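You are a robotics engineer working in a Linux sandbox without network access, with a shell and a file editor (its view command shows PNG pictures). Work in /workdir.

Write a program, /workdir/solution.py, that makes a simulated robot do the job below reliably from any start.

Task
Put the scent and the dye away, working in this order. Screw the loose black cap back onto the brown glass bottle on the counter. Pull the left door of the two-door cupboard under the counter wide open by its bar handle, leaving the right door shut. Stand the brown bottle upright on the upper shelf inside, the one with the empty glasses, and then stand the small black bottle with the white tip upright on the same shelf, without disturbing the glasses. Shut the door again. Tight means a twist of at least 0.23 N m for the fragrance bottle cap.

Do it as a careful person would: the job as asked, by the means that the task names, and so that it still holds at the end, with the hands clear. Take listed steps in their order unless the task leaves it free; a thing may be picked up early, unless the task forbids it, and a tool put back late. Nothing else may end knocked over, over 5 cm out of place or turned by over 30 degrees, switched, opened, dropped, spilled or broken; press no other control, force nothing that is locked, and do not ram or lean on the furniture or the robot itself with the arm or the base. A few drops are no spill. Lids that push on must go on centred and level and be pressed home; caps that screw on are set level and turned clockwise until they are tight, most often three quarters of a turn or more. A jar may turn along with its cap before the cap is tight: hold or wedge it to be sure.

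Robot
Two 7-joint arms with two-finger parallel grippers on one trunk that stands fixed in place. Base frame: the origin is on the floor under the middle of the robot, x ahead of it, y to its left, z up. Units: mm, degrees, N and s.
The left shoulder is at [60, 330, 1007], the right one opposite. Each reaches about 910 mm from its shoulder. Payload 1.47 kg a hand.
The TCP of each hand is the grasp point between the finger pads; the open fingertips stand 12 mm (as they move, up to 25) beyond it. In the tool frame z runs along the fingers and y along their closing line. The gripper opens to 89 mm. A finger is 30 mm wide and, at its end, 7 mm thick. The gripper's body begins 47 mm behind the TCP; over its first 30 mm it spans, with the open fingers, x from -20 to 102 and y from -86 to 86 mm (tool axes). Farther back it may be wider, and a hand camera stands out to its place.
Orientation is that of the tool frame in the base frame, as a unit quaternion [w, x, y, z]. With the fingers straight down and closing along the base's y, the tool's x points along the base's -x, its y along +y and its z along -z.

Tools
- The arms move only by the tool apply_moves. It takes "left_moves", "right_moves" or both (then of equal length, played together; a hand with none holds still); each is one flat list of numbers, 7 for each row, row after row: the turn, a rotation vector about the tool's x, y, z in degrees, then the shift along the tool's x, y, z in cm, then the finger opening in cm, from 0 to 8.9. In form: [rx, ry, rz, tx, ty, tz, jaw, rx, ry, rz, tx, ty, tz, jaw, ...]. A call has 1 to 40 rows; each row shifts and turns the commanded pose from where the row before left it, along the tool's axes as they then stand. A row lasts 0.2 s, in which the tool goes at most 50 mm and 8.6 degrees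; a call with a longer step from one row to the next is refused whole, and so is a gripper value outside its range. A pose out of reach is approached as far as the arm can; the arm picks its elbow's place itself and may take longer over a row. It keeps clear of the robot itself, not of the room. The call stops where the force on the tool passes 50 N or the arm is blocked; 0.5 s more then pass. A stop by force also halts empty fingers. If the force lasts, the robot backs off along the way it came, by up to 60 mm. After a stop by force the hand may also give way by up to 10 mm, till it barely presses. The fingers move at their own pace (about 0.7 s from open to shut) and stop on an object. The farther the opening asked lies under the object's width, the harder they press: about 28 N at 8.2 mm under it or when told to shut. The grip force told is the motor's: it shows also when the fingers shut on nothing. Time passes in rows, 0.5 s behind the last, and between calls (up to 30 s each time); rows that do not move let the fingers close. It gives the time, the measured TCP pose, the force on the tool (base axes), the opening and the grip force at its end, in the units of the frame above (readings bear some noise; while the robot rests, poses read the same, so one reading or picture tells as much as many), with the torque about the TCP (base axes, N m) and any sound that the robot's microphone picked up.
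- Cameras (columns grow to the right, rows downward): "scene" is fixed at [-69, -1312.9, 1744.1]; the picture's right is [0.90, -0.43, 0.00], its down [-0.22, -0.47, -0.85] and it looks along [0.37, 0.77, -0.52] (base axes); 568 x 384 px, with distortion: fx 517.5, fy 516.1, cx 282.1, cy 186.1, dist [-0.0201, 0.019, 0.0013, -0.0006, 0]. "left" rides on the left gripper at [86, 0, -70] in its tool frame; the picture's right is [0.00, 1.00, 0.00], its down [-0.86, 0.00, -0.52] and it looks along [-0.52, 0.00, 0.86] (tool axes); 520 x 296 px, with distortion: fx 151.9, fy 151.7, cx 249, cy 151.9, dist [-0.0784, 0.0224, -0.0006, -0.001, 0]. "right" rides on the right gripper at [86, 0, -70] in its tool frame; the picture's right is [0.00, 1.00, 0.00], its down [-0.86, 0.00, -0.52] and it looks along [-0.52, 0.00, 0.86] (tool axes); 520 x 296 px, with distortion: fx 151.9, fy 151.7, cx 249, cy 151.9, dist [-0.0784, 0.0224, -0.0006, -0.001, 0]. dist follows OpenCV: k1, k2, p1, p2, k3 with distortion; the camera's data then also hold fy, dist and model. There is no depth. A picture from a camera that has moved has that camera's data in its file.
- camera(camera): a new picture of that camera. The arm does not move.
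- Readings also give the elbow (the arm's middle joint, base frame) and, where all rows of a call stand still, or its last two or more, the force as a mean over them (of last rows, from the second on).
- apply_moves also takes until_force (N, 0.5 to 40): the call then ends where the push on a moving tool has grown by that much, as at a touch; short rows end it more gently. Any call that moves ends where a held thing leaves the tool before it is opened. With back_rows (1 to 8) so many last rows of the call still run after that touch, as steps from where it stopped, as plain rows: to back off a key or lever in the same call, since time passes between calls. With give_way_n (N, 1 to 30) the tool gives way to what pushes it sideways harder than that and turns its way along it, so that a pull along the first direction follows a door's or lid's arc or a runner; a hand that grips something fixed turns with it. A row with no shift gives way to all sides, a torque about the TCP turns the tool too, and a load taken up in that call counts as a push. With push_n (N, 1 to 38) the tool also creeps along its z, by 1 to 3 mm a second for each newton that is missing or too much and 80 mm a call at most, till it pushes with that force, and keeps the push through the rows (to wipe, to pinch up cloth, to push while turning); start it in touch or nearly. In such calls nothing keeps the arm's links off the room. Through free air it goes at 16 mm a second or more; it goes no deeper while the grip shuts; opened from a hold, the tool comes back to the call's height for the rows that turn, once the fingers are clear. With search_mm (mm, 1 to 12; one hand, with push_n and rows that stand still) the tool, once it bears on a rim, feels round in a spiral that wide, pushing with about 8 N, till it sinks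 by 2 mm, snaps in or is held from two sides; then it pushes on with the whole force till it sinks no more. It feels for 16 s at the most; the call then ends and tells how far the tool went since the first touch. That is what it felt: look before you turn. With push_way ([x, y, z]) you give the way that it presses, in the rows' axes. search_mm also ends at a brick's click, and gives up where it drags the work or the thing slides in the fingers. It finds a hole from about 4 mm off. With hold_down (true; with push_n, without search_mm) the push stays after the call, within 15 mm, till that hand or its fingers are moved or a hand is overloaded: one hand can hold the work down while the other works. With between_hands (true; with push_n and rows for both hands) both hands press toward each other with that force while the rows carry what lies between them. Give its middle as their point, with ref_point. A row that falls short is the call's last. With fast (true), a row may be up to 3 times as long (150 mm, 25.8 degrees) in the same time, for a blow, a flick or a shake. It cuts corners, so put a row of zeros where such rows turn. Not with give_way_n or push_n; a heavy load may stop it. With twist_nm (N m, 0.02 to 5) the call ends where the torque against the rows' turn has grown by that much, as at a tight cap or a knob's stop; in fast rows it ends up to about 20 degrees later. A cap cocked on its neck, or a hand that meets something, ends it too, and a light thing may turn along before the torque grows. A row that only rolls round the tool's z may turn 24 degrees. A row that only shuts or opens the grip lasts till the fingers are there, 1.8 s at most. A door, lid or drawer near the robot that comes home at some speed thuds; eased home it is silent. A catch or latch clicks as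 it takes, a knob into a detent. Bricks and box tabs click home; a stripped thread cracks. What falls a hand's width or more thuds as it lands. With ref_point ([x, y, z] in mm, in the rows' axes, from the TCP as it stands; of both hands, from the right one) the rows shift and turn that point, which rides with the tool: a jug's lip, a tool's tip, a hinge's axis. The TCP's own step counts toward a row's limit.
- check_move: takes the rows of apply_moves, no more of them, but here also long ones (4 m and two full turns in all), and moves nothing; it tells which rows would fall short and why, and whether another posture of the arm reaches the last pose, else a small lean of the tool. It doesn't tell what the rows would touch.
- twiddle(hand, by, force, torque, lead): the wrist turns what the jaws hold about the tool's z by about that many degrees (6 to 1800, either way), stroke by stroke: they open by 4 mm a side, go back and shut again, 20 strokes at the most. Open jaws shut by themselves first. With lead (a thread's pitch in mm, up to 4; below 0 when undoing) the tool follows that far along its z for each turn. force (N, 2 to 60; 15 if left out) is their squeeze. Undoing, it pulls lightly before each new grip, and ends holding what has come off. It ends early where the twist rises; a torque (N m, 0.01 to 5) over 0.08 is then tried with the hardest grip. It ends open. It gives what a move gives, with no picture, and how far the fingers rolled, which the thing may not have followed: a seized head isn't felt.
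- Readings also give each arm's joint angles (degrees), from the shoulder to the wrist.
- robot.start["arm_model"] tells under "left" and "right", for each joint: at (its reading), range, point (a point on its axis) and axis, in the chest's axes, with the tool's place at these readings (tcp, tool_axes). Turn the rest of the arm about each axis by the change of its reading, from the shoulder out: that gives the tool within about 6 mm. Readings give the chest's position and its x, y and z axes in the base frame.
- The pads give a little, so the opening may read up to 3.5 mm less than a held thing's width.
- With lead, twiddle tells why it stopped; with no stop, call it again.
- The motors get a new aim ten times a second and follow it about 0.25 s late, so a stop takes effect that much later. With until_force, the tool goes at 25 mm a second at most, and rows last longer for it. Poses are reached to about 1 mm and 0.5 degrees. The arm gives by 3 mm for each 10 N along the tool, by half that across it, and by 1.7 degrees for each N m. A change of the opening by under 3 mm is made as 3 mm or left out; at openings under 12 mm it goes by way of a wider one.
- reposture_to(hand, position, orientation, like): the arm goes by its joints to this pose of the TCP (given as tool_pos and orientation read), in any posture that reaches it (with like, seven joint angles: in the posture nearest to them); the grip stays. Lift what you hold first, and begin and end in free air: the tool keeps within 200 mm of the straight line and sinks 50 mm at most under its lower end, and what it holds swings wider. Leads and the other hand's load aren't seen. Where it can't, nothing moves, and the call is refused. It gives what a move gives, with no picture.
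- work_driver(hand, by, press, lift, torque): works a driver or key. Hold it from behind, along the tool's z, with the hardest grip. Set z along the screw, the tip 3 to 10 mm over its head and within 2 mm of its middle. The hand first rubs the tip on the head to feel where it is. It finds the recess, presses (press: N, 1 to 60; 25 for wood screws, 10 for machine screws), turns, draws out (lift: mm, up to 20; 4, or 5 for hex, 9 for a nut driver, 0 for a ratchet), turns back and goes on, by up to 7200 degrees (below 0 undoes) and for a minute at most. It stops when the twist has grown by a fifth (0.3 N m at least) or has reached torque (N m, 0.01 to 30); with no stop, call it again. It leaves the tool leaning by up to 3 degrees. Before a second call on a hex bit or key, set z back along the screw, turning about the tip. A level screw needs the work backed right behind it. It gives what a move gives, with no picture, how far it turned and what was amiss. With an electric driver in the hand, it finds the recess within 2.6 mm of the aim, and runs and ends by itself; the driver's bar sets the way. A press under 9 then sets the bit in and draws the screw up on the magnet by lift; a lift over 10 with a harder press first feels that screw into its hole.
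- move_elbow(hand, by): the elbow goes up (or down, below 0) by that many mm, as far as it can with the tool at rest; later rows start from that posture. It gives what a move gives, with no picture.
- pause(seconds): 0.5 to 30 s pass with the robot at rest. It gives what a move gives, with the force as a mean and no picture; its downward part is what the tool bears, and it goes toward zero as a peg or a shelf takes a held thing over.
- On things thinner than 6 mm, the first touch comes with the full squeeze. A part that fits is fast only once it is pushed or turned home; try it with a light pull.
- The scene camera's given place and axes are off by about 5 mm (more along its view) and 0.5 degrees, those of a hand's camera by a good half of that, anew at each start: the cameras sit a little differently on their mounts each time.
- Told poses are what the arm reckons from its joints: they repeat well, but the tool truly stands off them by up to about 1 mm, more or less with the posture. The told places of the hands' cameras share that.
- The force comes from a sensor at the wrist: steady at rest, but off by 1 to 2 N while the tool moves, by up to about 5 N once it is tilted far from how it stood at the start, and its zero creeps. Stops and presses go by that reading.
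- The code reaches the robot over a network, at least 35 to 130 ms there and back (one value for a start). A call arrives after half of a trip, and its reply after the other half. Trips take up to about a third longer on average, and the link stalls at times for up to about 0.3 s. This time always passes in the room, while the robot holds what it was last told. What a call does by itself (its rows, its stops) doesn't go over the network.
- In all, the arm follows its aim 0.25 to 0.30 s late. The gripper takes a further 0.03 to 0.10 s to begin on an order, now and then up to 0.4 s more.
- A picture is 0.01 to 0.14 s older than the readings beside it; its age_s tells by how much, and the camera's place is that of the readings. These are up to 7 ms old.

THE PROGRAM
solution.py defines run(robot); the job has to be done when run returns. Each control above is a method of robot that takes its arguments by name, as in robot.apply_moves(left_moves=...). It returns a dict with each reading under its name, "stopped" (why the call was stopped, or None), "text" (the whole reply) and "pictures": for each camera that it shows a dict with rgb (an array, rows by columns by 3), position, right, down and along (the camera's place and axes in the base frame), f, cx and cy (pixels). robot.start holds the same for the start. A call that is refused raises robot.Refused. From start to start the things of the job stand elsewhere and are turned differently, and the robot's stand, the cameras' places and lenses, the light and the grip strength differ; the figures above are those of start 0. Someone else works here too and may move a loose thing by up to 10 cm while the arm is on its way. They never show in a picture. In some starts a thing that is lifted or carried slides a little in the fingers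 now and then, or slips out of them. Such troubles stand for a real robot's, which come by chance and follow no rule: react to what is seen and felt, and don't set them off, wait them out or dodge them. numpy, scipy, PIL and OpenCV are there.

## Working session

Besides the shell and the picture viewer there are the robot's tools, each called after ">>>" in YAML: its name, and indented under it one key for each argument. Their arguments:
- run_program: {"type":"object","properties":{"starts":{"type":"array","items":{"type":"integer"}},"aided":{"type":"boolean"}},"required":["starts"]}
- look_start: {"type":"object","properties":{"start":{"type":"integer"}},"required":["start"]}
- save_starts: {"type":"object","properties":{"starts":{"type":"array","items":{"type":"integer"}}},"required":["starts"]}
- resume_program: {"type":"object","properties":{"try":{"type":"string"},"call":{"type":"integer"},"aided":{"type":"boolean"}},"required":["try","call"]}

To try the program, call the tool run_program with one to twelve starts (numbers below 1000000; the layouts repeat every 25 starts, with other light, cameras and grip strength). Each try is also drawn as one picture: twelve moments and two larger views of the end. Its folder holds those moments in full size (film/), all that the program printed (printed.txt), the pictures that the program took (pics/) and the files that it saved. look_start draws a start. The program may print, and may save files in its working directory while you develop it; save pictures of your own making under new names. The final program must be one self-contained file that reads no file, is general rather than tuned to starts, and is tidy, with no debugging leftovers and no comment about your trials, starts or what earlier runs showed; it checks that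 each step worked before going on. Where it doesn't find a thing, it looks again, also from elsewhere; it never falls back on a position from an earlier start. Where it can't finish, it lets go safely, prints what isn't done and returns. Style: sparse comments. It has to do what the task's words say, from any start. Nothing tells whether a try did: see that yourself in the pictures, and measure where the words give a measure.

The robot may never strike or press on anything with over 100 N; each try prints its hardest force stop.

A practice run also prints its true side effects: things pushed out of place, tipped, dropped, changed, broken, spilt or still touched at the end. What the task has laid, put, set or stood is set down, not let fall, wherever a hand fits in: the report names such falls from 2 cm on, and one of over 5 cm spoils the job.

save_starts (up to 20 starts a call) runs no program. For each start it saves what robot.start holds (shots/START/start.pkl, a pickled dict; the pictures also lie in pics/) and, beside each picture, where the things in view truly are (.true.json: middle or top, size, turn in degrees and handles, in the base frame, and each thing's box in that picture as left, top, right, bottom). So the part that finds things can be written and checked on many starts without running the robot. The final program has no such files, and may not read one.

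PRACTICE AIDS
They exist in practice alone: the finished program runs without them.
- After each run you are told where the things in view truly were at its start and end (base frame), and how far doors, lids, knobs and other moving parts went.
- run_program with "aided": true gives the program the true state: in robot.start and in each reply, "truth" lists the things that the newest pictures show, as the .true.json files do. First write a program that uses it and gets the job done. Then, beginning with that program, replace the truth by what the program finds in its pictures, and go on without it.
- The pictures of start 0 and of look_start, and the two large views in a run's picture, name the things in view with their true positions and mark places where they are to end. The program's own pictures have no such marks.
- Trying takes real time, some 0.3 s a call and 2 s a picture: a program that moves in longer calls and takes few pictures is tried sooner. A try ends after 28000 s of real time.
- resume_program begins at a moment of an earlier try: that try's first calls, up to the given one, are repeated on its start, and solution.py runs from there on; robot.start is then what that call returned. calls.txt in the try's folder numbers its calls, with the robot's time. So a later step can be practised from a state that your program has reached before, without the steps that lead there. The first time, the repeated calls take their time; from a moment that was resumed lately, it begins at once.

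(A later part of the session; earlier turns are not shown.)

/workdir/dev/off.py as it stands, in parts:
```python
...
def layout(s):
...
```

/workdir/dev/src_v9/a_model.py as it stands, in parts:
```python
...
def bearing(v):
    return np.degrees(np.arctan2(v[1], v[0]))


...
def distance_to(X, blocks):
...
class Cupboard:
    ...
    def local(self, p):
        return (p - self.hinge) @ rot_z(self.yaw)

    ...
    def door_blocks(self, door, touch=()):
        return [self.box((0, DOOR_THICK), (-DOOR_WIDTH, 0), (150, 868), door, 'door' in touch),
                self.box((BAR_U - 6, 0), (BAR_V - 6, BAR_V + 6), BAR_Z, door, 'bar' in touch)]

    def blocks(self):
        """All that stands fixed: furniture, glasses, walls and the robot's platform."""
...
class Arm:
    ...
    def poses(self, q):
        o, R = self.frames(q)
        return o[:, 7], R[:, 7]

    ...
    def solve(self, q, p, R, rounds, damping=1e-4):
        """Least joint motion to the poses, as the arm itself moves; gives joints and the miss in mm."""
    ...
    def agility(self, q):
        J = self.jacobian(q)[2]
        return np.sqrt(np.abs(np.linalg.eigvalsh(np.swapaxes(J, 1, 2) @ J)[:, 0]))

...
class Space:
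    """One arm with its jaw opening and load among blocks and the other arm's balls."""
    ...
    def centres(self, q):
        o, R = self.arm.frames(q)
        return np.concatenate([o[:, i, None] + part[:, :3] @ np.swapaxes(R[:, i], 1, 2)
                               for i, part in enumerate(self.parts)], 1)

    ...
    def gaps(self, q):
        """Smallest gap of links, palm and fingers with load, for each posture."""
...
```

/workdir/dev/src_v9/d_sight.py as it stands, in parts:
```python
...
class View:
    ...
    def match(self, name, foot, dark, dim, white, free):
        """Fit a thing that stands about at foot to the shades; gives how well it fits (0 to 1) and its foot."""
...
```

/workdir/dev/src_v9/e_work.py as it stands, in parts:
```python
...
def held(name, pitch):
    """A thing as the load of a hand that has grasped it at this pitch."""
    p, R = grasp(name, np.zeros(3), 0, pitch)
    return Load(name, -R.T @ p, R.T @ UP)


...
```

```bash
cd /workdir; ls runs/061_start513/pics runs/062_start513/pics; cat dev/off.py | head -40; python3 -c "
from PIL import Image
import glob
a=[Image.open(f).convert('RGB') for f in sorted(glob.glob('runs/062_start513/pics/*.png'))[-2:]+sorted(glob.glob('runs/061_start513/pics/*.png'))[-2:]]
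W=Image.new('RGB',(1100,770))
for k,im in enumerate(a): W.paste(im,((k%2)*570 if im.size[0]>560 or True else 0,(k//2)*385))
W.save('dev/a.png'); print([im.size for im in a])"
```

```text
runs/061_start513/pics:
153_scene.json
153_scene.png
154_right.json
154_right.png

runs/062_start513/pics:
152_scene.json
152_scene.png
153_right.json
153_right.png
import pickle, json, time, sys, glob
for f in sorted(glob.glob('dev/src/[a-z]_*.py')): exec(open(f).read())
np.set_printoptions(precision=1,suppress=True,linewidth=200)
def layout(s):
    d=pickle.load(open(f'shots/{s}/start.pkl','rb')); T={}
    for c in ['scene','right','left']:
        for t in json.load(open(f'shots/{s}/pics/000_{c}.true.json'))['things']: T.setdefault(t['name'],t)
    door=T['left wax counter cupboard door']; piv=np.array(door['pivot']); h=np.array(door['handles'][0])
    yaw=round((bearing(h-piv)-bearing([BAR_U,BAR_V])+180)%360-180)
    cup=Cupboard(piv[0],piv[1],yaw)
    th={'bottle':np.r_[T['lemon fragrance bottle']['centre'][:2],TOP],'dye':np.r_[T['dye bottle']['centre'][:2],TOP],'cap':cup.at(87,-399,TOP)}
    arms={h:Arm(d['arm_model'][h],np.array(d['chest position'])) for h in HANDS}
    return d,cup,th,arms

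def start_views(d,arms):
    balls=np.vstack([Space(arms[h],d[h+'_gripper_width'],[]).balls(np.radians(d[h+'_joint angles'])) for h in HANDS])
    for h in HANDS:
        p,R=arms[h].poses(np.radians(d[h+'_joint angles'])); balls=np.vstack([balls]+[[*(p[0]+R[0]@(0,y,-64)),24] for y in range(-40,41,10)])
    return [View(d['pictures'][c],balls) for c in ('scene','left','right')]

from PIL import Image
CAM_AXES=np.array([[0,1,0],[-.856,0,-.517],[-.517,0,.856]])
def runview(path,jaw=76):
    d=json.load(open(path+'.json')); d['rgb']=np.array(Image.open(path+'.png').convert('RGB'))
    if 'scene' in path: return View(d,[])
    A=np.array([d['right'],d['down'],d['along']]); R=A.T@CAM_AXES; p=np.array(d['position'])-R@(86,0,-70)
    own=np.vstack([np.array(PALM)+(0,0,0,3),finger_balls(jaw),[(0,y,-64,24) for y in range(-40,41,10)]])
    return View(d,np.c_[p+own[:,:3]@R.T,own[:,3]])
[(568, 384), (520, 296), (568, 384), (520, 296)]
```

View /workdir/dev/a.png

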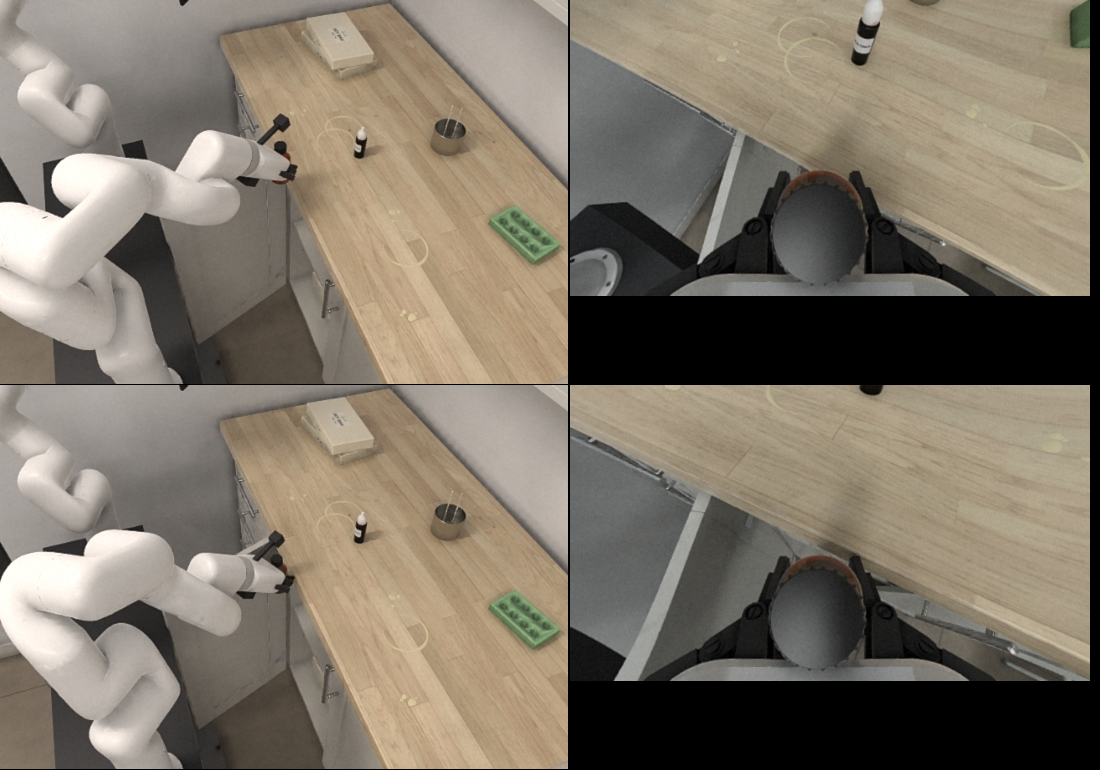

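```bash
cd /workdir; cat > dev/t31.py <<'EOF'
exec(open('dev/off.py').read())
d,cup,th,arms=layout(13); a=arms['right']
q0=np.radians([1.9, -19.6, 40.4, 149.3, 13.3, 1.4, 4.2]); q1=np.radians([-46.7, -16.9, 92.3, 155.0, 9.4, -20.9, 15.8])
(p0,),(R0,)=a.poses(q0); (p1,),(R1,)=a.poses(q1); print(p0,p1)
sp=Space(a,46,cup.blocks()+cup.door_blocks(71),None,held('bottle',44))
q=q0
for k in np.arange(0,2.6,.2):
    p=p0+(p1-p0)*k
    q,m=a.solve(q,p,R1 if k>.5 else R0,8); q=q[0]
    print(round(k,1),p,np.degrees(q),m,a.agility(q).round(3)*100,sp.gaps(q))
print(sp.gaps(q1),a.agility(q1)*100)
for f in np.linspace(0,1,6):
    print(a.poses(q0+(q1-q0)*f)[0])
EOF
python3 dev/t31.py
```

```text
[ 451.1  -18.3 1000.3] [445.8 -15.5 910.5]
0.0 [ 451.1  -18.3 1000.3] [  1.9 -19.6  40.4 149.3  13.3   1.4   4.2] [0.] [17.5] [[ 71.6 121.1  58.1]]
0.2 [450.  -17.7 982.3] [ -1.4 -17.6  44.2 150.7  12.   -2.3   5.8] [0.] [15.2] [[ 71.3 105.6  42.4]]
0.4 [449.  -17.2 964.4] [ -6.8 -15.7  49.9 151.9  10.5  -6.    7.6] [0.] [13.2] [[71.  90.8 28.1]]
0.6 [447.9 -16.6 946.4] [-25.1 -17.6  69.5 154.    9.1 -13.5  14. ] [0.] [14.8] [[47.4 78.5 16.3]]
0.8 [446.9 -16.  928.5] [-35.3 -17.   80.3 154.6   9.  -17.2  15. ] [0.] [14.3] [[39.7 67.2  9.8]]
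1.0 [445.8 -15.5 910.5] [-46.7 -17.1  92.  155.    8.6 -20.9  16.5] [0.] [14.4] [[36.9 57.1  3. ]]
1.2 [444.8 -14.9 892.6] [-57.6 -18.4 103.1 155.2   7.1 -24.5  19.2] [0.] [15.8] [[39.5 47.8  4. ]]
1.4 [443.7 -14.3 874.6] [-66.5 -21.  111.8 155.2   4.8 -27.9  22.8] [0.1] [18.3] [[45.1 42.8  5.1]]
1.6 [442.7 -13.8 856.7] [-73.1 -24.3 118.3 154.9   2.7 -31.3  26.6] [0.] [21.4] [[51.4 42.6 13.3]]
1.8 [441.6 -13.2 838.7] [-77.9 -28.1 123.2 154.4   1.3 -34.5  30. ] [0.] [24.6] [[57.8 41.9 20. ]]
2.0 [440.6 -12.6 820.8] [-81.5 -32.2 127.1 153.7   0.6 -37.5  32.9] [0.] [27.4] [[64.1 30.1 27.8]]
2.2 [439.5 -12.1 802.8] [-84.3 -36.3 130.4 152.7   0.6 -40.3  35.4] [0.] [29.9] [[67.5 22.7 32.6]]
2.4 [438.5 -11.5 784.9] [-86.4 -40.4 133.2 151.6   1.  -42.9  37.5] [0.] [32.] [[67.3 21.7 42.6]]
[[37.  57.1  3. ]] [14.3]
[[ 451.1  -18.3 1000.3]]
[[453.7 -17.7 984.7]]
[[454.7 -17.3 966.9]]
[[453.8 -16.9 948. ]]
[[450.8 -16.4 928.9]]
[[445.8 -15.5 910.5]]
```

```bash
cd /workdir; for s in 517 542 567 592 617; do echo $s; grep -E "^  > right to (set the|the (bottle|dye))" runs/060_start$s/log.txt | tail -n +4 | cut -c1-150; done
```

```text
517
  > right to the bottle n230 cost 1.2 lead True tag 90 q [-46.  16.  16.  80.  -4.  85.   0.] dev 0.9
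  > right to set the bottle down n344 cost 5.3 lead True tag [ 490. -588.  910.] q [-56.   5.  26.  99.  -2.  77.  89.] dev 1.7
  > right to the bottle n269 cost 9.8 lead True tag 44 q [-27. -17. -24. 127.  44.  59. -90.] dev 2.2
  > right to set the bottle down n39 cost 4.7 lead False tag [ 610. -524.  520.] q [  8.  68.  -3. 136.  30. -64.  21.] dev 1.7
  > right to the dye n184 cost 7.0 lead False tag 36 q [ 57.  40. -87. 114.  15.  18.  32.] dev 1.5
  > right to the dye n260 cost 4.9 lead True tag 44 q [ 54.  24. -82. 113.  11.  21.  19.] dev 0.5
  > right to set the dye down n48 cost 4.5 lead False tag [ 546. -630.  520.] q [ 21.  70. -13. 138.  41. -52.  40.] dev 1.4
542
  > right to set the bottle down n308 cost 4.4 lead True tag [ 520. -613.  910.] q [-36.  18.  33. 112. -78.  89. 129.] dev 0.5
  > right to the bottle n235 cost 1.2 lead True tag -90 q [-56.  14.  29.  83.  -7.  84. 108.] dev 2.3
  > right to set the bottle down n344 cost 5.2 lead True tag [ 530. -538.  910.] q [-47.   8.  25.  95.  -3.  78. 107.] dev 0.8
  > right to the bottle n275 cost 7.4 lead True tag 44 q [-34. -19.  -7. 132.  48.  50. -84.] dev 6.8
  > right to set the bottle down n50 cost 4.6 lead False tag [ 633. -537.  520.] q [ 15.  69.  -8. 136.  30. -61.  27.] dev 2.9
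  > right to the dye n190 cost 7.6 lead False tag 36 q [ -21.   19.   17.   89.  119.  -42. -104.] dev 3.8
  > right to set the dye down n50 cost 3.4 lead True tag [ 499. -629.  520.] q [  2.  76.   7. 127.  59. -71.  19.] dev 0.2
567
  > right to set the bottle down n344 cost 5.7 lead True tag [ 427. -641.  910.] q [  39.   33. -100.  101.   33.   85.   92.] dev 0.3
  > right to the bottle n251 cost 10.4 lead True tag 44 q [ 52. -47. -48. 134. -79.  92. 101.] dev 2.2
  > right to set the bottle down n44 cost 4.9 lead False tag [ 611. -521.  520.] q [ 10.  68.  -5. 136.  31. -62.  22.] dev 0.6
  > right to the dye n199 cost 7.7 lead False tag 28 q [ -2.  25.   0.  90. 107. -49. -81.] dev 0.6
  > right to set the dye down n27 cost 6.3 lead False tag [ 490. -684.  520.] q [ -78.  102.   48.  137. -170.  122.  137.] dev 5.6
  > right to set the dye down n232 cost 3.9 lead False tag [ 482. -686.  910.] q [ -93.   74.  100.  126. -126.  121.  112.] dev 3.2
  > right to set the dye down n326 cost 0.8 lead True tag [ 482. -686.  910.] q [ -93.   78.  103.  126. -127.  123.  109.] dev 0.4
  > right to the dye n280 cost 0.3 lead True tag  q [ -84.   78.  126.  103. -103.  131.   97.] dev 0.2
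  > right to the dye n255 cost 9.1 lead True tag 36 q [ -70.   68.  109.   99. -113.  142.  117.] dev 0.3
  > right to set the dye down n33 cost 5.4 lead False tag [ 547. -627.  520.] q [  6.  76.   2. 130.  50. -71.  23.] dev 0.9
592
  > right to set the bottle down n344 cost 5.2 lead True tag [ 526. -547.  910.] q [-34.   7.  10.  95.  -1.  78. 108.] dev 0.5
  > right to the bottle n288 cost 7.1 lead True tag 28 q [ 18. -45. -56. 144.  29.  27. -78.] dev 5.8
  > right to set the bottle down n29 cost 8.6 lead False tag [ 509. -705.  520.] q [  9.  82.   0. 126.  61. -73.  27.] dev 1.6
  > right to set the bottle down n49 cost 3.4 lead True tag [ 630. -542.  520.] q [  8.  74.  -2. 133.  34. -74.  19.] dev 1.0
  > right to the dye n212 cost 6.1 lead True tag 44 q [  -0.   39.  -22.   52.  161.  -57. -131.] dev 11.8
  > right to set the dye down n58 cost 3.0 lead True tag [ 524. -606.  520.] q [ 10.  69.  -4. 137.  43. -59.  30.] dev 2.5
617
  > right to set the bottle down n344 cost 5.2 lead True tag [ 530. -545.  910.] q [-45.   8.  22.  95.  -3.  78. 107.] dev 0.8
  > right to the bottle n277 cost 6.4 lead True tag 44 q [ -40.    3.  -11.  106.   47.   82. -108.] dev 0.7
  > right to set the bottle down n47 cost 4.6 lead False tag [ 631. -541.  520.] q [ 18.  69. -11. 137.  28. -60.  31.] dev 0.9
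  > right to the dye n182 cost 7.9 lead False tag 36 q [ 58.  37. -87. 114.  10.  18.  36.] dev 3.5
  > right to set the dye down n36 cost 5.1 lead False tag [ 546. -625.  520.] q [  6.  76.   2. 130.  50. -71.  23.] dev 1.3
```

```bash
cd /workdir; cat > dev/t32.py <<'EOF'
exec(open('dev/off.py').read())
d,cup,th,arms=layout(17); a=arms['right']
q=np.radians([-78,102,48,137,-170,122,137.])
(p0,),(R0,)=a.poses(q); print(p0,np.degrees(np.arcsin(-R0[2,2])),bearing(R0[:,2]))
bl=cup.blocks()+cup.door_blocks(88)
sp=Space(a,26,bl)
q=a.solve(q,np.array([426.3, -486.9, 596.2]),R0,8)[0][0]
for p in list(np.linspace([426.3, -486.9, 596.2],[490.3, -683.3, 586.5],9))+list(np.linspace([490.3, -683.3, 586.5],[490.3, -683.3, 550],5)):
    q,m=a.solve(q,p,R0,8); q=q[0]
    X=sp.centres(q); dd=np.array([distance_to(X,[b])[0]-sp.radius for b in bl])[:,8:sp.first_palm]; k,i=np.unravel_index(dd.argmin(),dd.shape)
    print(p,np.degrees(q).round(),m,(a.agility(q)*100).round(),sp.gaps(q),'block',k,'link',sp.link[8+i],dd.min().round(1), cup.local(X[0,8+i]))
EOF
python3 dev/t32.py
```

```text
[ 426.6 -488.8  598.1] 27.985933749900433 -72.35110064665801
[ 426.3 -486.9  596.2] [ -78.  102.   48.  137. -170.  122.  137.] [0.] [46.] [[ 35.7  92.2 100.7]] block 12 link 3 35.7 [-203.2 -417.2  788. ]
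[ 434.3 -511.4  595. ] [ -80.  100.   48.  135. -170.  118.  136.] [0.] [46.] [[ 49.6 104.7  81.8]] block 4 link 3 49.6 [-150.  -405.9  837.8]
[ 442.3 -536.   593.8] [ -82.   98.   48.  134. -170.  114.  135.] [0.] [47.] [[ 43.4 116.6  65.4]] block 4 link 3 43.4 [-143.3 -420.7  846.5]
[ 450.3 -560.5  592.6] [ -83.   97.   48.  131. -170.  109.  134.] [0.] [48.] [[ 39.  100.4  53.6]] block 4 link 3 39.0 [-137.2 -434.3  854.3]
[ 458.3 -585.1  591.4] [ -84.   95.   49.  129. -170.  105.  133.] [0.] [49.] [[34.7 86.7 49. ]] block 0 link 3 34.7 [-131.4 -446.8  861.2]
[ 466.3 -609.6  590.1] [ -85.   94.   49.  126. -170.  101.  132.] [0.] [50.] [[28.8 76.9 47.6]] block 0 link 3 28.8 [-125.8 -458.1  867.2]
[ 474.3 -634.2  588.9] [ -86.   94.   49.  123. -170.   97.  131.] [0.] [51.] [[23.3 66.1 46.4]] block 0 link 3 23.3 [-120.3 -468.4  872.3]
[ 482.3 -658.8  587.7] [ -87.   93.   50.  119. -170.   93.  130.] [0.] [52.] [[17.8 54.4 45.1]] block 0 link 3 17.8 [-114.8 -477.6  876.5]
[ 490.3 -683.3  586.5] [ -87.   93.   50.  116. -169.   89.  129.] [0.] [53.] [[12.3 42.7 34.7]] block 0 link 3 12.3 [-109.3 -485.8  879.8]
[ 490.3 -683.3  586.5] [ -87.   93.   50.  116. -169.   89.  129.] [0.] [53.] [[12.3 42.7 34.7]] block 0 link 3 12.3 [-109.3 -485.8  879.8]
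[ 490.3 -683.3  577.4] [ -86.   94.   50.  114. -170.   89.  129.] [0.] [53.] [[11.9 42.7 34.7]] block 0 link 3 11.9 [-108.9 -484.2  873.2]
[ 490.3 -683.3  568.2] [ -86.   95.   49.  113. -171.   88.  130.] [0.] [53.] [[11.5 34.9 25.7]] block 0 link 3 11.5 [-108.5 -482.6  866.6]
[ 490.3 -683.3  559.1] [ -85.   96.   48.  111. -171.   88.  130.] [0.] [53.] [[10.9 25.9 16.6]] block 4 link 3 10.9 [-110.3 -443.   831.1]
[ 490.3 -683.3  550. ] [ -84.   97.   48.  110. -172.   87.  130.] [0.] [53.] [[10.4 16.9  7.4]] block 4 link 3 10.4 [-110.1 -441.5  824.1]
```

```bash
cd /workdir; cat > dev/t33.py <<'EOF'
import re,glob,numpy as np
rows=[]
for f in glob.glob('runs/0[3-6]*/log.txt'):
    for l in open(f):
        m=re.match(r'  > (\w+) (.*) n\d+ cost ([\d.]+) lead (\w+) tag .*q \[(.*)\] dev ([\d.]+)',l)
        if m: rows.append((f[5:18],m[2],m[4],np.array(m[5].split(),float),float(m[6])))
print(len(rows))
Q=np.array([r[3] for r in rows]); dev=np.array([r[4] for r in rows]); lead=np.array([r[2]=='True' for r in rows])
for j,lim in ((0,175),(1,117),(2,175),(4,175),(6,175)):
    s=lim-np.abs(Q[:,j])
    print('joint',j+1,[(f'{a}-{b}',int(((s>=a)&(s<b)&~lead).sum()),np.median(dev[(s>=a)&(s<b)&~lead]).round(1) if ((s>=a)&(s<b)&~lead).any() else None) for a,b in ((0,7),(7,10),(10,14),(14,20),(20,30),(30,200))])
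for r in rows:
    if abs(r[3][4])>163 or abs(r[3][2])>163 or abs(r[3][0])>163 or abs(r[3][1])>104: print(r[0],r[1],r[2],r[3],r[4])
EOF
python3 dev/t33.py | cut -c1-200 | head -60
```

```text
2288
joint 1 [('0-7', 0, None), ('7-10', 0, None), ('10-14', 0, None), ('14-20', 0, None), ('20-30', 0, None), ('30-200', 247, np.float64(2.1))]
joint 2 [('0-7', 0, None), ('7-10', 0, None), ('10-14', 0, None), ('14-20', 1, np.float64(5.6)), ('20-30', 4, np.float64(3.2)), ('30-200', 242, np.float64(2.1))]
joint 3 [('0-7', 0, None), ('7-10', 0, None), ('10-14', 0, None), ('14-20', 1, np.float64(8.0)), ('20-30', 3, np.float64(4.6)), ('30-200', 243, np.float64(2.1))]
joint 5 [('0-7', 2, np.float64(4.9)), ('7-10', 1, np.float64(3.4)), ('10-14', 1, np.float64(1.1)), ('14-20', 3, np.float64(3.9)), ('20-30', 3, np.float64(1.7)), ('30-200', 237, np.float64(2.1))]
joint 7 [('0-7', 0, None), ('7-10', 0, None), ('10-14', 2, np.float64(1.5)), ('14-20', 2, np.float64(2.8)), ('20-30', 4, np.float64(2.7)), ('30-200', 239, np.float64(2.1))]
058_start367/ to set the bottle down False [ -66.   89.   39.  139. -168.  120.  148.] 3.4
037_start55/l to park the left hand True [-125.   44.  164.  105.  144.  -84. -148.] 5.3
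058_start407/ to set the dye down True [-119.  -66.  151.  141.  171.   87. -154.] 3.8
060_start567/ to set the dye down False [ -78.  102.   48.  137. -170.  122.  137.] 5.6
044_start80/l to park the left hand True [ 118.   43. -155.   99. -165.  -79.   96.] 2.2
044_start80/l to the handle False [  56.  -72. -124.  139.  170.  -48.   60.] 4.3
031_start7/lo to set the dye down True [  40.   52.  -16.  146.  167.   73. -169.] 1.3
044_start107/ to set the bottle down True [  26.   57.   15.  130. -167.   71.  167.] 1.3
032_start7/lo to set the bottle down True [  32.   56.   11.  130. -165.   70.  172.] 0.4
```

```bash
cd /workdir; grep -n "" runs/060_start521/log.txt | sed -n '38,80p;115,123p' | grep -v "fit cap" | cut -c1-170; echo ...; grep -n "" runs/060_start521/log.txt | sed -n '124,185p' | grep -v "fit cap" | cut -c1-150
```

```text
38:   #30 t57.6 apply_ r1  p[606.8, -64.5, 940.7] F[0.0, -0.8, -0.1] T[0.12, -0.01, 0.01] w47.6/0 
39:   #31 t58.8 apply_ r3  p[596.6, -79.7, 1008.6] F[0.1, -0.5, -0.6] T[0.09, 0.02, 0.01] w47.6/0 
40:   #32 t60.0 apply_ r3  p[595.9, -79.7, 1074.2] F[0.0, -0.4, 0.0] T[0.06, -0.01, 0.01] w47.6/0 
41:   #33 t63.4 apply_ r4  p[608.3, -222.5, 1076.6] F[0.0, 0.3, -0.6] T[-0.03, -0.01, -0.01] w75.6/0 
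42:  > right to the bottle n235 cost 1.0 lead True tag 90 q [ 23.  17. -15.  78.   4.  86. -37.] dev 1.0
43:   fit open bottle [ 1.1  2.4 -0.5] 0.49
44:   look 34 bottle {'dye': [714.1, 177.8], 'bottle': [609.8, -223.7], 'cap': [608.5, -61.8]}
45:   #35 t66.6 apply_ r5  p[610.1, -223.9, 975.4] F[-0.7, 0.4, -0.5] T[-0.06, -0.11, 0.01] w75.6/0 
46:   #36 t68.3 apply_ r1  p[610.1, -223.9, 975.0] F[-0.3, -0.3, -0.9] T[0.03, -0.05, 0.0] w44.8/28 
47:   #37 t69.6 apply_ r1  p[610.1, -223.9, 975.0] F[-0.2, -0.1, -0.7] T[0.02, -0.04, 0.0] w76.0/0 
48:   #38 t71.4 apply_ r5  p[609.9, -224.6, 975.4] F[-0.3, 0.3, -0.3] T[-0.05, -0.05, 0.0] w76.0/0 
49:   #39 t73.1 apply_ r1  p[609.9, -224.6, 975.6] F[-0.2, 0.2, -0.6] T[-0.04, -0.05, 0.0] w46.8/28 
50:   #40 t74.3 apply_ r1  p[609.9, -224.6, 975.6] F[-0.2, 0.3, -0.7] T[-0.05, -0.03, 0.0] w76.5/0 
51:   #41 t75.9 apply_ r4  p[609.9, -224.3, 1084.8] F[-0.1, 0.5, -0.3] T[-0.09, -0.02, -0.01] w76.5/0 
52:   #42 t79.5 apply_ r5  p[608.0, -61.9, 1074.6] F[0.0, -0.4, -0.1] T[0.06, 0.0, 0.0] w48.4/0 
53:  > right to the cap n226 cost 1.0 lead True tag -90 q [ 36.  32. -16.  57.   8.  92.  37.] dev 1.0
55:   look 43 cap {'dye': [714.1, 177.8], 'bottle': [609.7, -224.3], 'cap': [611.4, -65.6]}
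56:   #44 t83.0 apply_ r7  p[611.4, -65.5, 938.4] F[-0.5, -0.2, -0.1] T[0.03, -0.08, -0.01] w48.4/0 
57:   #45 t84.2 apply_ r1  p[611.4, -65.7, 938.2] F[-0.1, -0.3, -0.6] T[0.04, -0.02, 0.0] w28.1/28 
58:   #46 t85.5 apply_ r1  p[611.4, -65.7, 938.2] F[0.1, -0.1, -0.3] T[0.01, 0.01, -0.01] w48.0/0 
59:   #47 t87.2 apply_ r5  p[611.3, -65.3, 938.8] F[0.4, 0.1, -0.1] T[-0.02, 0.03, 0.0] w48.0/0 
60:   #48 t88.6 apply_ r1  p[611.7, -65.8, 938.5] F[-0.1, -0.1, -0.2] T[0.01, -0.02, 0.0] w28.1/28 
61:   #49 t89.8 apply_ r3  p[611.5, -66.2, 961.9] F[0.0, 0.1, -0.9] T[-0.01, -0.01, 0.0] w28.1/28 
62:   #50 t91.4 apply_ r4  p[611.7, -65.3, 1069.0] F[-0.4, 0.3, -0.3] T[-0.05, -0.06, 0.0] w27.6/28 
63:   #51 t97.8 apply_ r4  p[608.8, -225.1, 1068.2] F[-0.3, -0.4, -0.8] T[0.04, -0.04, -0.01] w27.6/28 
64:  > right to the neck n120 cost 0.5 lead True tag 93.0 q [ 15.  17.  -5.  79.   1.  84. -65.] dev 0.8
65:   fit open bottle [ 1.6  7.2 -1. ] 0.43
66:   look 52 bottle {'dye': [714.1, 177.8], 'bottle': [610.4, -222.8]}
67:   #53 t100.4 apply_ r2  p[610.0, -224.0, 1052.8] F[0.4, -0.5, -0.2] T[0.07, 0.07, 0.0] w27.6/27 
68:   #54 t101.5 pause r {'seconds': 0.5} p[610.1, -223.8, 1053.1] F[0.6, -0.3, -0.6] T[0.05, 0.09, 0.0] w27.6/28 
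69:   #55 t103.1 apply_ r18 {'until_force': 3.0} p[610.3, -223.8, 1046.3] F[0.0, 0.2, 0.3] T[-0.03, 0.02, -0.01] w27.6/28 stopped in row 5 (right hand): the force on the 
70:   #56 t104.7 apply_ r5  p[610.5, -223.5, 1045.9] F[-0.2, 0.3, 3.9] T[0.06, -0.02, -0.01] w27.6/28 
71:   #57 t106.8 apply_ r7  p[608.5, -224.7, 1048.6] F[-0.1, -0.2, -0.4] T[0.03, -0.01, -0.01] w27.6/28 
72:   #58 t108.2 apply_ r16 {'until_force': 3.0} p[609.0, -224.4, 1046.3] F[-0.1, 0.1, 0.3] T[-0.01, -0.01, -0.01] w27.6/29 stopped in row 4 (right hand): the force on th
73:   #59 t109.8 apply_ r5  p[609.3, -224.1, 1046.0] F[-0.3, 0.1, 3.5] T[0.06, -0.05, -0.01] w27.6/28 
74:   #60 t111.8 apply_ r7  p[609.6, -224.9, 1049.1] F[0.5, 0.0, -0.4] T[0.0, 0.08, -0.01] w27.6/28 
75:   #61 t113.2 apply_ r16 {'until_force': 3.0} p[610.0, -224.9, 1046.4] F[0.3, -0.1, 0.6] T[0.0, 0.05, -0.01] w27.6/28 stopped in row 4 (right hand): the force on the t
76:   #62 t114.8 apply_ r5  p[609.7, -224.9, 1046.1] F[0.2, 1.1, 3.8] T[-0.03, -0.03, -0.01] w27.6/28 
77:   #63 t116.8 apply_ r7  p[609.8, -224.7, 1049.2] F[0.0, 0.3, -0.7] T[-0.05, 0.01, -0.02] w27.6/28 
78:   #64 t118.3 apply_ r16 {'until_force': 3.0} p[609.6, -224.0, 1046.2] F[0.2, -0.2, 0.4] T[0.05, 0.0, -0.01] w27.6/27 stopped in row 4 (right hand): the force on the t
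79:   #65 t119.9 apply_ r5  p[609.4, -223.9, 1045.8] F[0.6, 0.6, 3.7] T[0.07, 0.0, -0.01] w27.6/27 
80:   #66 t121.9 apply_ r7  p[610.3, -224.7, 1048.9] F[0.2, 0.1, -0.1] T[-0.02, 0.03, -0.02] w27.6/28 
115:   #101 t180.4 apply_ r5  p[611.9, -223.7, 1045.5] F[-0.2, 0.2, 3.7] T[0.07, 0.01, 0.0] w27.6/28 
116:   #102 t182.4 apply_ r7  p[611.5, -223.9, 1049.2] F[-0.4, 0.0, -0.8] T[-0.01, -0.06, -0.01] w27.6/27 
117:   #103 t183.4 apply_ r1  p[610.0, -225.2, 1052.8] F[-0.4, 0.0, 0.1] T[-0.01, -0.06, -0.01] w27.6/28 
118:   #104 t184.5 pause r {'seconds': 0.5} p[609.8, -225.0, 1052.4] F[-0.3, -0.1, -0.4] T[0.0, -0.05, -0.01] w27.6/28 
119:   #105 t186.2 apply_ r18 {'until_force': 3.0} p[610.0, -224.8, 1046.5] F[0.4, -0.2, 0.3] T[0.04, 0.05, -0.01] w27.6/28 stopped in row 5 (right hand): the force on th
120:   #106 t187.1 apply_ r1  p[609.5, -224.7, 1068.4] F[-0.2, -0.2, -0.1] T[0.02, -0.03, -0.01] w27.6/28 
121:Trouble: the cap did not sink onto the neck.
122:   #107 t190.3 apply_ r5  p[593.3, -61.5, 962.4] F[-1.3, 0.1, -0.8] T[-0.04, -0.2, -0.01] w27.6/28 
123:  > right to set the cap down n335 cost 5.9 lead True tag [594. -62. 910.] q [ 25.  25.   1.  84.  -1.  71. -68.] dev 0.8
...
124:   #108 t192.3 apply_ r11 {'until_force': 4.0} p[593.9, -62.1, 946.5] F[0.1, -0.3, 0.1] T[0.03, -0.01, -0.01] w27.6/28 stopped in row 6 (right han
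125:   #109 t193.3 apply_ r1  p[593.9, -62.2, 946.4] F[0.0, -0.4, -0.1] T[0.05, 0.01, -0.01] w47.6/0 
126:   #110 t194.5 apply_ r3  p[593.4, -61.7, 1016.2] F[0.2, -0.1, -0.7] T[0.01, 0.03, -0.01] w47.6/0 
127:   #111 t195.7 apply_ r2  p[593.9, -62.6, 1075.0] F[0.0, -0.1, -0.4] T[0.01, 0.01, -0.01] w47.6/0 
128:   survey (array([575.6, 327.6,   0. ]), -0.3) {'dye': [713.4, 179.0], 'bottle': [610.4, -222.7], 'cap': [595.5, -62.3]}
129:   #115 t200.3 apply_ r6  p[605.9, -97.4, 1086.8] F[-0.3, -0.3, -1.3] T[0.13, -0.01, -0.04] w47.6/0 
130:  > right to the cap n278 cost 0.3 lead True tag  q [  5.  23.   8.  72.  28.  87. -95.] dev 0.8
133:   #117 t203.5 apply_ r5  p[594.1, -26.1, 1086.9] F[-0.2, -0.2, -0.4] T[0.04, -0.03, -0.01] w47.6/0 
134:  > right to the cap n270 cost 0.3 lead True tag  q [ 24.  28.   5.  61.   5.  87. -62.] dev 0.8
136:   #119 t212.5 apply_ r10  p[599.7, -92.3, 1082.7] F[0.9, -0.1, 0.2] T[0.02, 0.12, 0.0] w75.6/0 
137:   #120 t215.2 apply_ r10  p[606.4, -171.7, 1077.9] F[0.0, 0.6, -0.3] T[-0.08, 0.0, -0.01] w75.6/0 
138:   #121 t217.4 apply_ r8  p[611.3, -222.9, 1075.6] F[0.1, 0.3, -0.2] T[-0.04, 0.01, -0.01] w75.6/0 
139:  > right to the bottle n229 cost 1.2 lead True tag -90 q [ 27.  18. -20.  77.   6.  86.  82.] dev 2.0
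140:   fit open bottle [ 0.5 -1.1 -0.7] 0.51
141:   look 122 bottle {'dye': [713.4, 179.0], 'bottle': [607.9, -225.9], 'cap': [594.8, -62.0]}
142:   #123 t220.2 apply_ r5  p[606.9, -226.1, 975.5] F[-0.1, 0.3, -0.2] T[-0.05, -0.01, -0.01] w75.6/0 
143:   #124 t222.0 apply_ r1  p[606.7, -226.0, 976.0] F[-0.1, 0.0, -0.5] T[-0.01, -0.04, -0.01] w46.4/28 
144:   #125 t223.0 apply_ r1  p[606.7, -226.1, 976.0] F[-0.2, -0.1, -0.8] T[0.01, -0.03, -0.01] w76.0/0 
145:   #126 t224.6 apply_ r5  p[606.9, -225.9, 976.1] F[0.0, 0.5, -0.6] T[-0.08, -0.01, 0.0] w76.0/0 
146:   #127 t226.3 apply_ r1  p[606.8, -225.8, 975.8] F[0.5, 0.2, -0.1] T[-0.04, 0.05, -0.01] w45.6/28 
147:   #128 t227.5 apply_ r1  p[606.8, -225.8, 975.8] F[0.4, -0.2, 0.0] T[0.03, 0.05, -0.01] w76.5/0 
148:   #129 t228.9 apply_ r4  p[606.6, -225.6, 1084.2] F[0.3, 0.0, -0.9] T[-0.01, 0.03, 0.0] w76.0/0 
149:   #130 t232.7 apply_ r5  p[601.4, -143.9, 1080.4] F[0.7, -0.4, -0.3] T[0.03, 0.1, 0.0] w48.4/0 
150:   #131 t235.1 apply_ r5  p[595.3, -62.3, 1075.3] F[-0.3, 0.2, -0.6] T[-0.03, -0.05, -0.01] w48.4/0 
151:  > right to the cap n228 cost 0.9 lead True tag 90 q [ 26.  27.   1.  63.  -0.  90. -33.] dev 0.8
152:   look 132 cap {'dye': [713.4, 179.0], 'bottle': [606.7, -225.8], 'cap': [596.4, -63.5]}
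153:   #133 t239.4 apply_ r7  p[596.1, -63.3, 937.8] F[-0.3, 0.0, -0.7] T[0.0, -0.05, -0.01] w48.4/0 
154:   #134 t240.7 apply_ r1  p[595.7, -62.8, 937.5] F[-0.6, -0.3, -0.4] T[0.05, -0.1, -0.01] w28.1/28 
155:   #135 t241.7 apply_ r1  p[595.7, -62.8, 937.5] F[-0.2, -0.1, -0.3] T[0.02, -0.05, -0.01] w48.0/0 
156:   #136 t243.3 apply_ r5  p[596.1, -63.1, 937.9] F[0.2, 0.1, -0.1] T[-0.01, 0.03, 0.0] w48.0/0 
157:   #137 t244.5 apply_ r1  p[595.8, -62.7, 938.2] F[-0.2, 0.3, -0.1] T[-0.04, -0.05, -0.01] w27.6/28 
158:   #138 t245.8 apply_ r3  p[595.9, -62.9, 962.7] F[0.1, -0.1, -0.9] T[0.01, 0.01, -0.01] w27.6/28 
159:   #139 t247.2 apply_ r4  p[595.3, -62.7, 1066.6] F[-0.1, 0.0, -0.9] T[-0.01, -0.02, -0.01] w27.6/28 
160:   #140 t252.4 apply_ r4  p[607.0, -225.0, 1069.0] F[0.3, 0.0, -0.9] T[0.0, 0.04, -0.01] w27.6/28 
161:  > right to the neck n116 cost 0.5 lead True tag 186.0 q [ 25.  17. -18.  80.   5.  84.  37.] dev 1.0
162:   fit open bottle [ 2.6 -1.5 -1. ] 0.5
163:   look 141 bottle {'dye': [713.4, 179.0], 'bottle': [607.2, -227.9]}
164:   #142 t254.9 apply_ r2  p[606.9, -226.0, 1053.1] F[-0.2, -0.1, -0.1] T[0.01, -0.05, -0.01] w27.6/28 
165:   #143 t256.0 pause r {'seconds': 0.5} p[606.8, -226.3, 1053.0] F[-0.2, -0.1, -0.2] T[0.01, -0.03, -0.01] w27.6/28 
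166:   #144 t259.1 apply_ r18 {'until_force': 3.0} p[607.1, -226.2, 1027.9] F[0.6, -0.4, 0.7] T[0.06, 0.03, 0.0] w27.6/28 stopped in row 13 (right han
167:   #145 t260.8 apply_ r5  p[607.3, -226.1, 1027.9] F[0.0, -0.3, 4.6] T[0.0, 0.11, -0.01] w27.6/27 
168:   #146 t262.8 apply_ r7  p[606.3, -226.6, 1031.0] F[0.0, 0.2, -1.6] T[-0.04, -0.01, -0.01] w27.6/28 
169:   #147 t264.2 apply_ r8 {'until_force': 3.0} p[606.5, -226.6, 1027.9] F[-0.1, 0.2, 0.0] T[-0.06, 0.0, -0.01] w27.6/28 stopped in row 4 (right han
170:   #148 t265.4 apply_ r1  p[606.5, -226.6, 1027.8] F[-0.4, 0.0, -0.5] T[0.0, -0.06, -0.01] w47.6/0 
171:   #149 t266.2 apply_ r1  p[606.5, -226.6, 1027.9] F[-0.3, 0.0, -0.1] T[-0.01, -0.06, -0.01] w47.6/0 
172:   #150 t268.6 apply_ r9  p[606.6, -226.6, 1027.7] F[-0.2, -0.2, -0.5] T[0.02, -0.04, -0.02] w47.6/0 
173:   #151 t269.9 apply_ r1  p[606.5, -226.4, 1028.1] F[0.0, -0.2, -0.4] T[0.02, -0.03, -0.01] w27.6/28 
174:   #152 t275.2 apply_ r23 {'push_n': 9.0} p[607.1, -226.9, 1025.8] F[-1.9, -0.5, 8.2] T[-0.09, 0.19, 0.02] w27.6/28 
175:   #153 t276.6 apply_ r1  p[607.1, -226.9, 1025.8] F[0.2, 0.1, -0.4] T[-0.02, 0.02, -0.01] w47.6/0 
176:   #154 t277.6 apply_ r2  p[606.3, -226.3, 1078.3] F[-0.3, 0.1, -1.1] T[-0.03, -0.07, -0.01] w47.6/0 
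177:   #155 t282.0 apply_ r8  p[606.1, -226.4, 1078.1] F[-0.1, 0.0, -1.0] T[0.0, -0.01, -0.01] w37.6/0 
178:   #156 t284.6 apply_ r10  p[607.2, -227.5, 1076.8] F[0.0, -0.1, -0.6] T[0.02, -0.01, -0.01] w37.6/0 
179:   #157 t286.4 apply_ r6  p[606.6, -227.3, 1074.1] F[-0.1, 0.1, -0.5] T[-0.02, -0.02, -0.01] w37.6/0 
180:  > right to the cap n31 cost 1.7 lead True tag  q [ 21.  17. -13.  78.   4.  85.  59.] dev 0.8
181:   fit bottle [-1.4  0.9 -1. ] 0.52
182:   look 158 bottle {'dye': [713.4, 179.0], 'bottle': [606.5, -227.8]}
183:   #159 t288.7 apply_ r3  p[607.2, -226.2, 1025.0] F[-0.1, -0.1, -0.3] T[0.02, -0.02, 0.0] w37.6/0 
184:   #160 t291.9 apply_ l10  p[452.2, 155.0, 1174.5] F[-0.3, 0.2, -0.3] T[-0.04, -0.03, 0.01] w76.0/0 
185:   #161 t294.9 apply_ l10  p[593.9, -62.3, 1100.8] F[0.0, 0.1, 0.0] T[0.01, 0.0, -0.03] w76.0/0 
```

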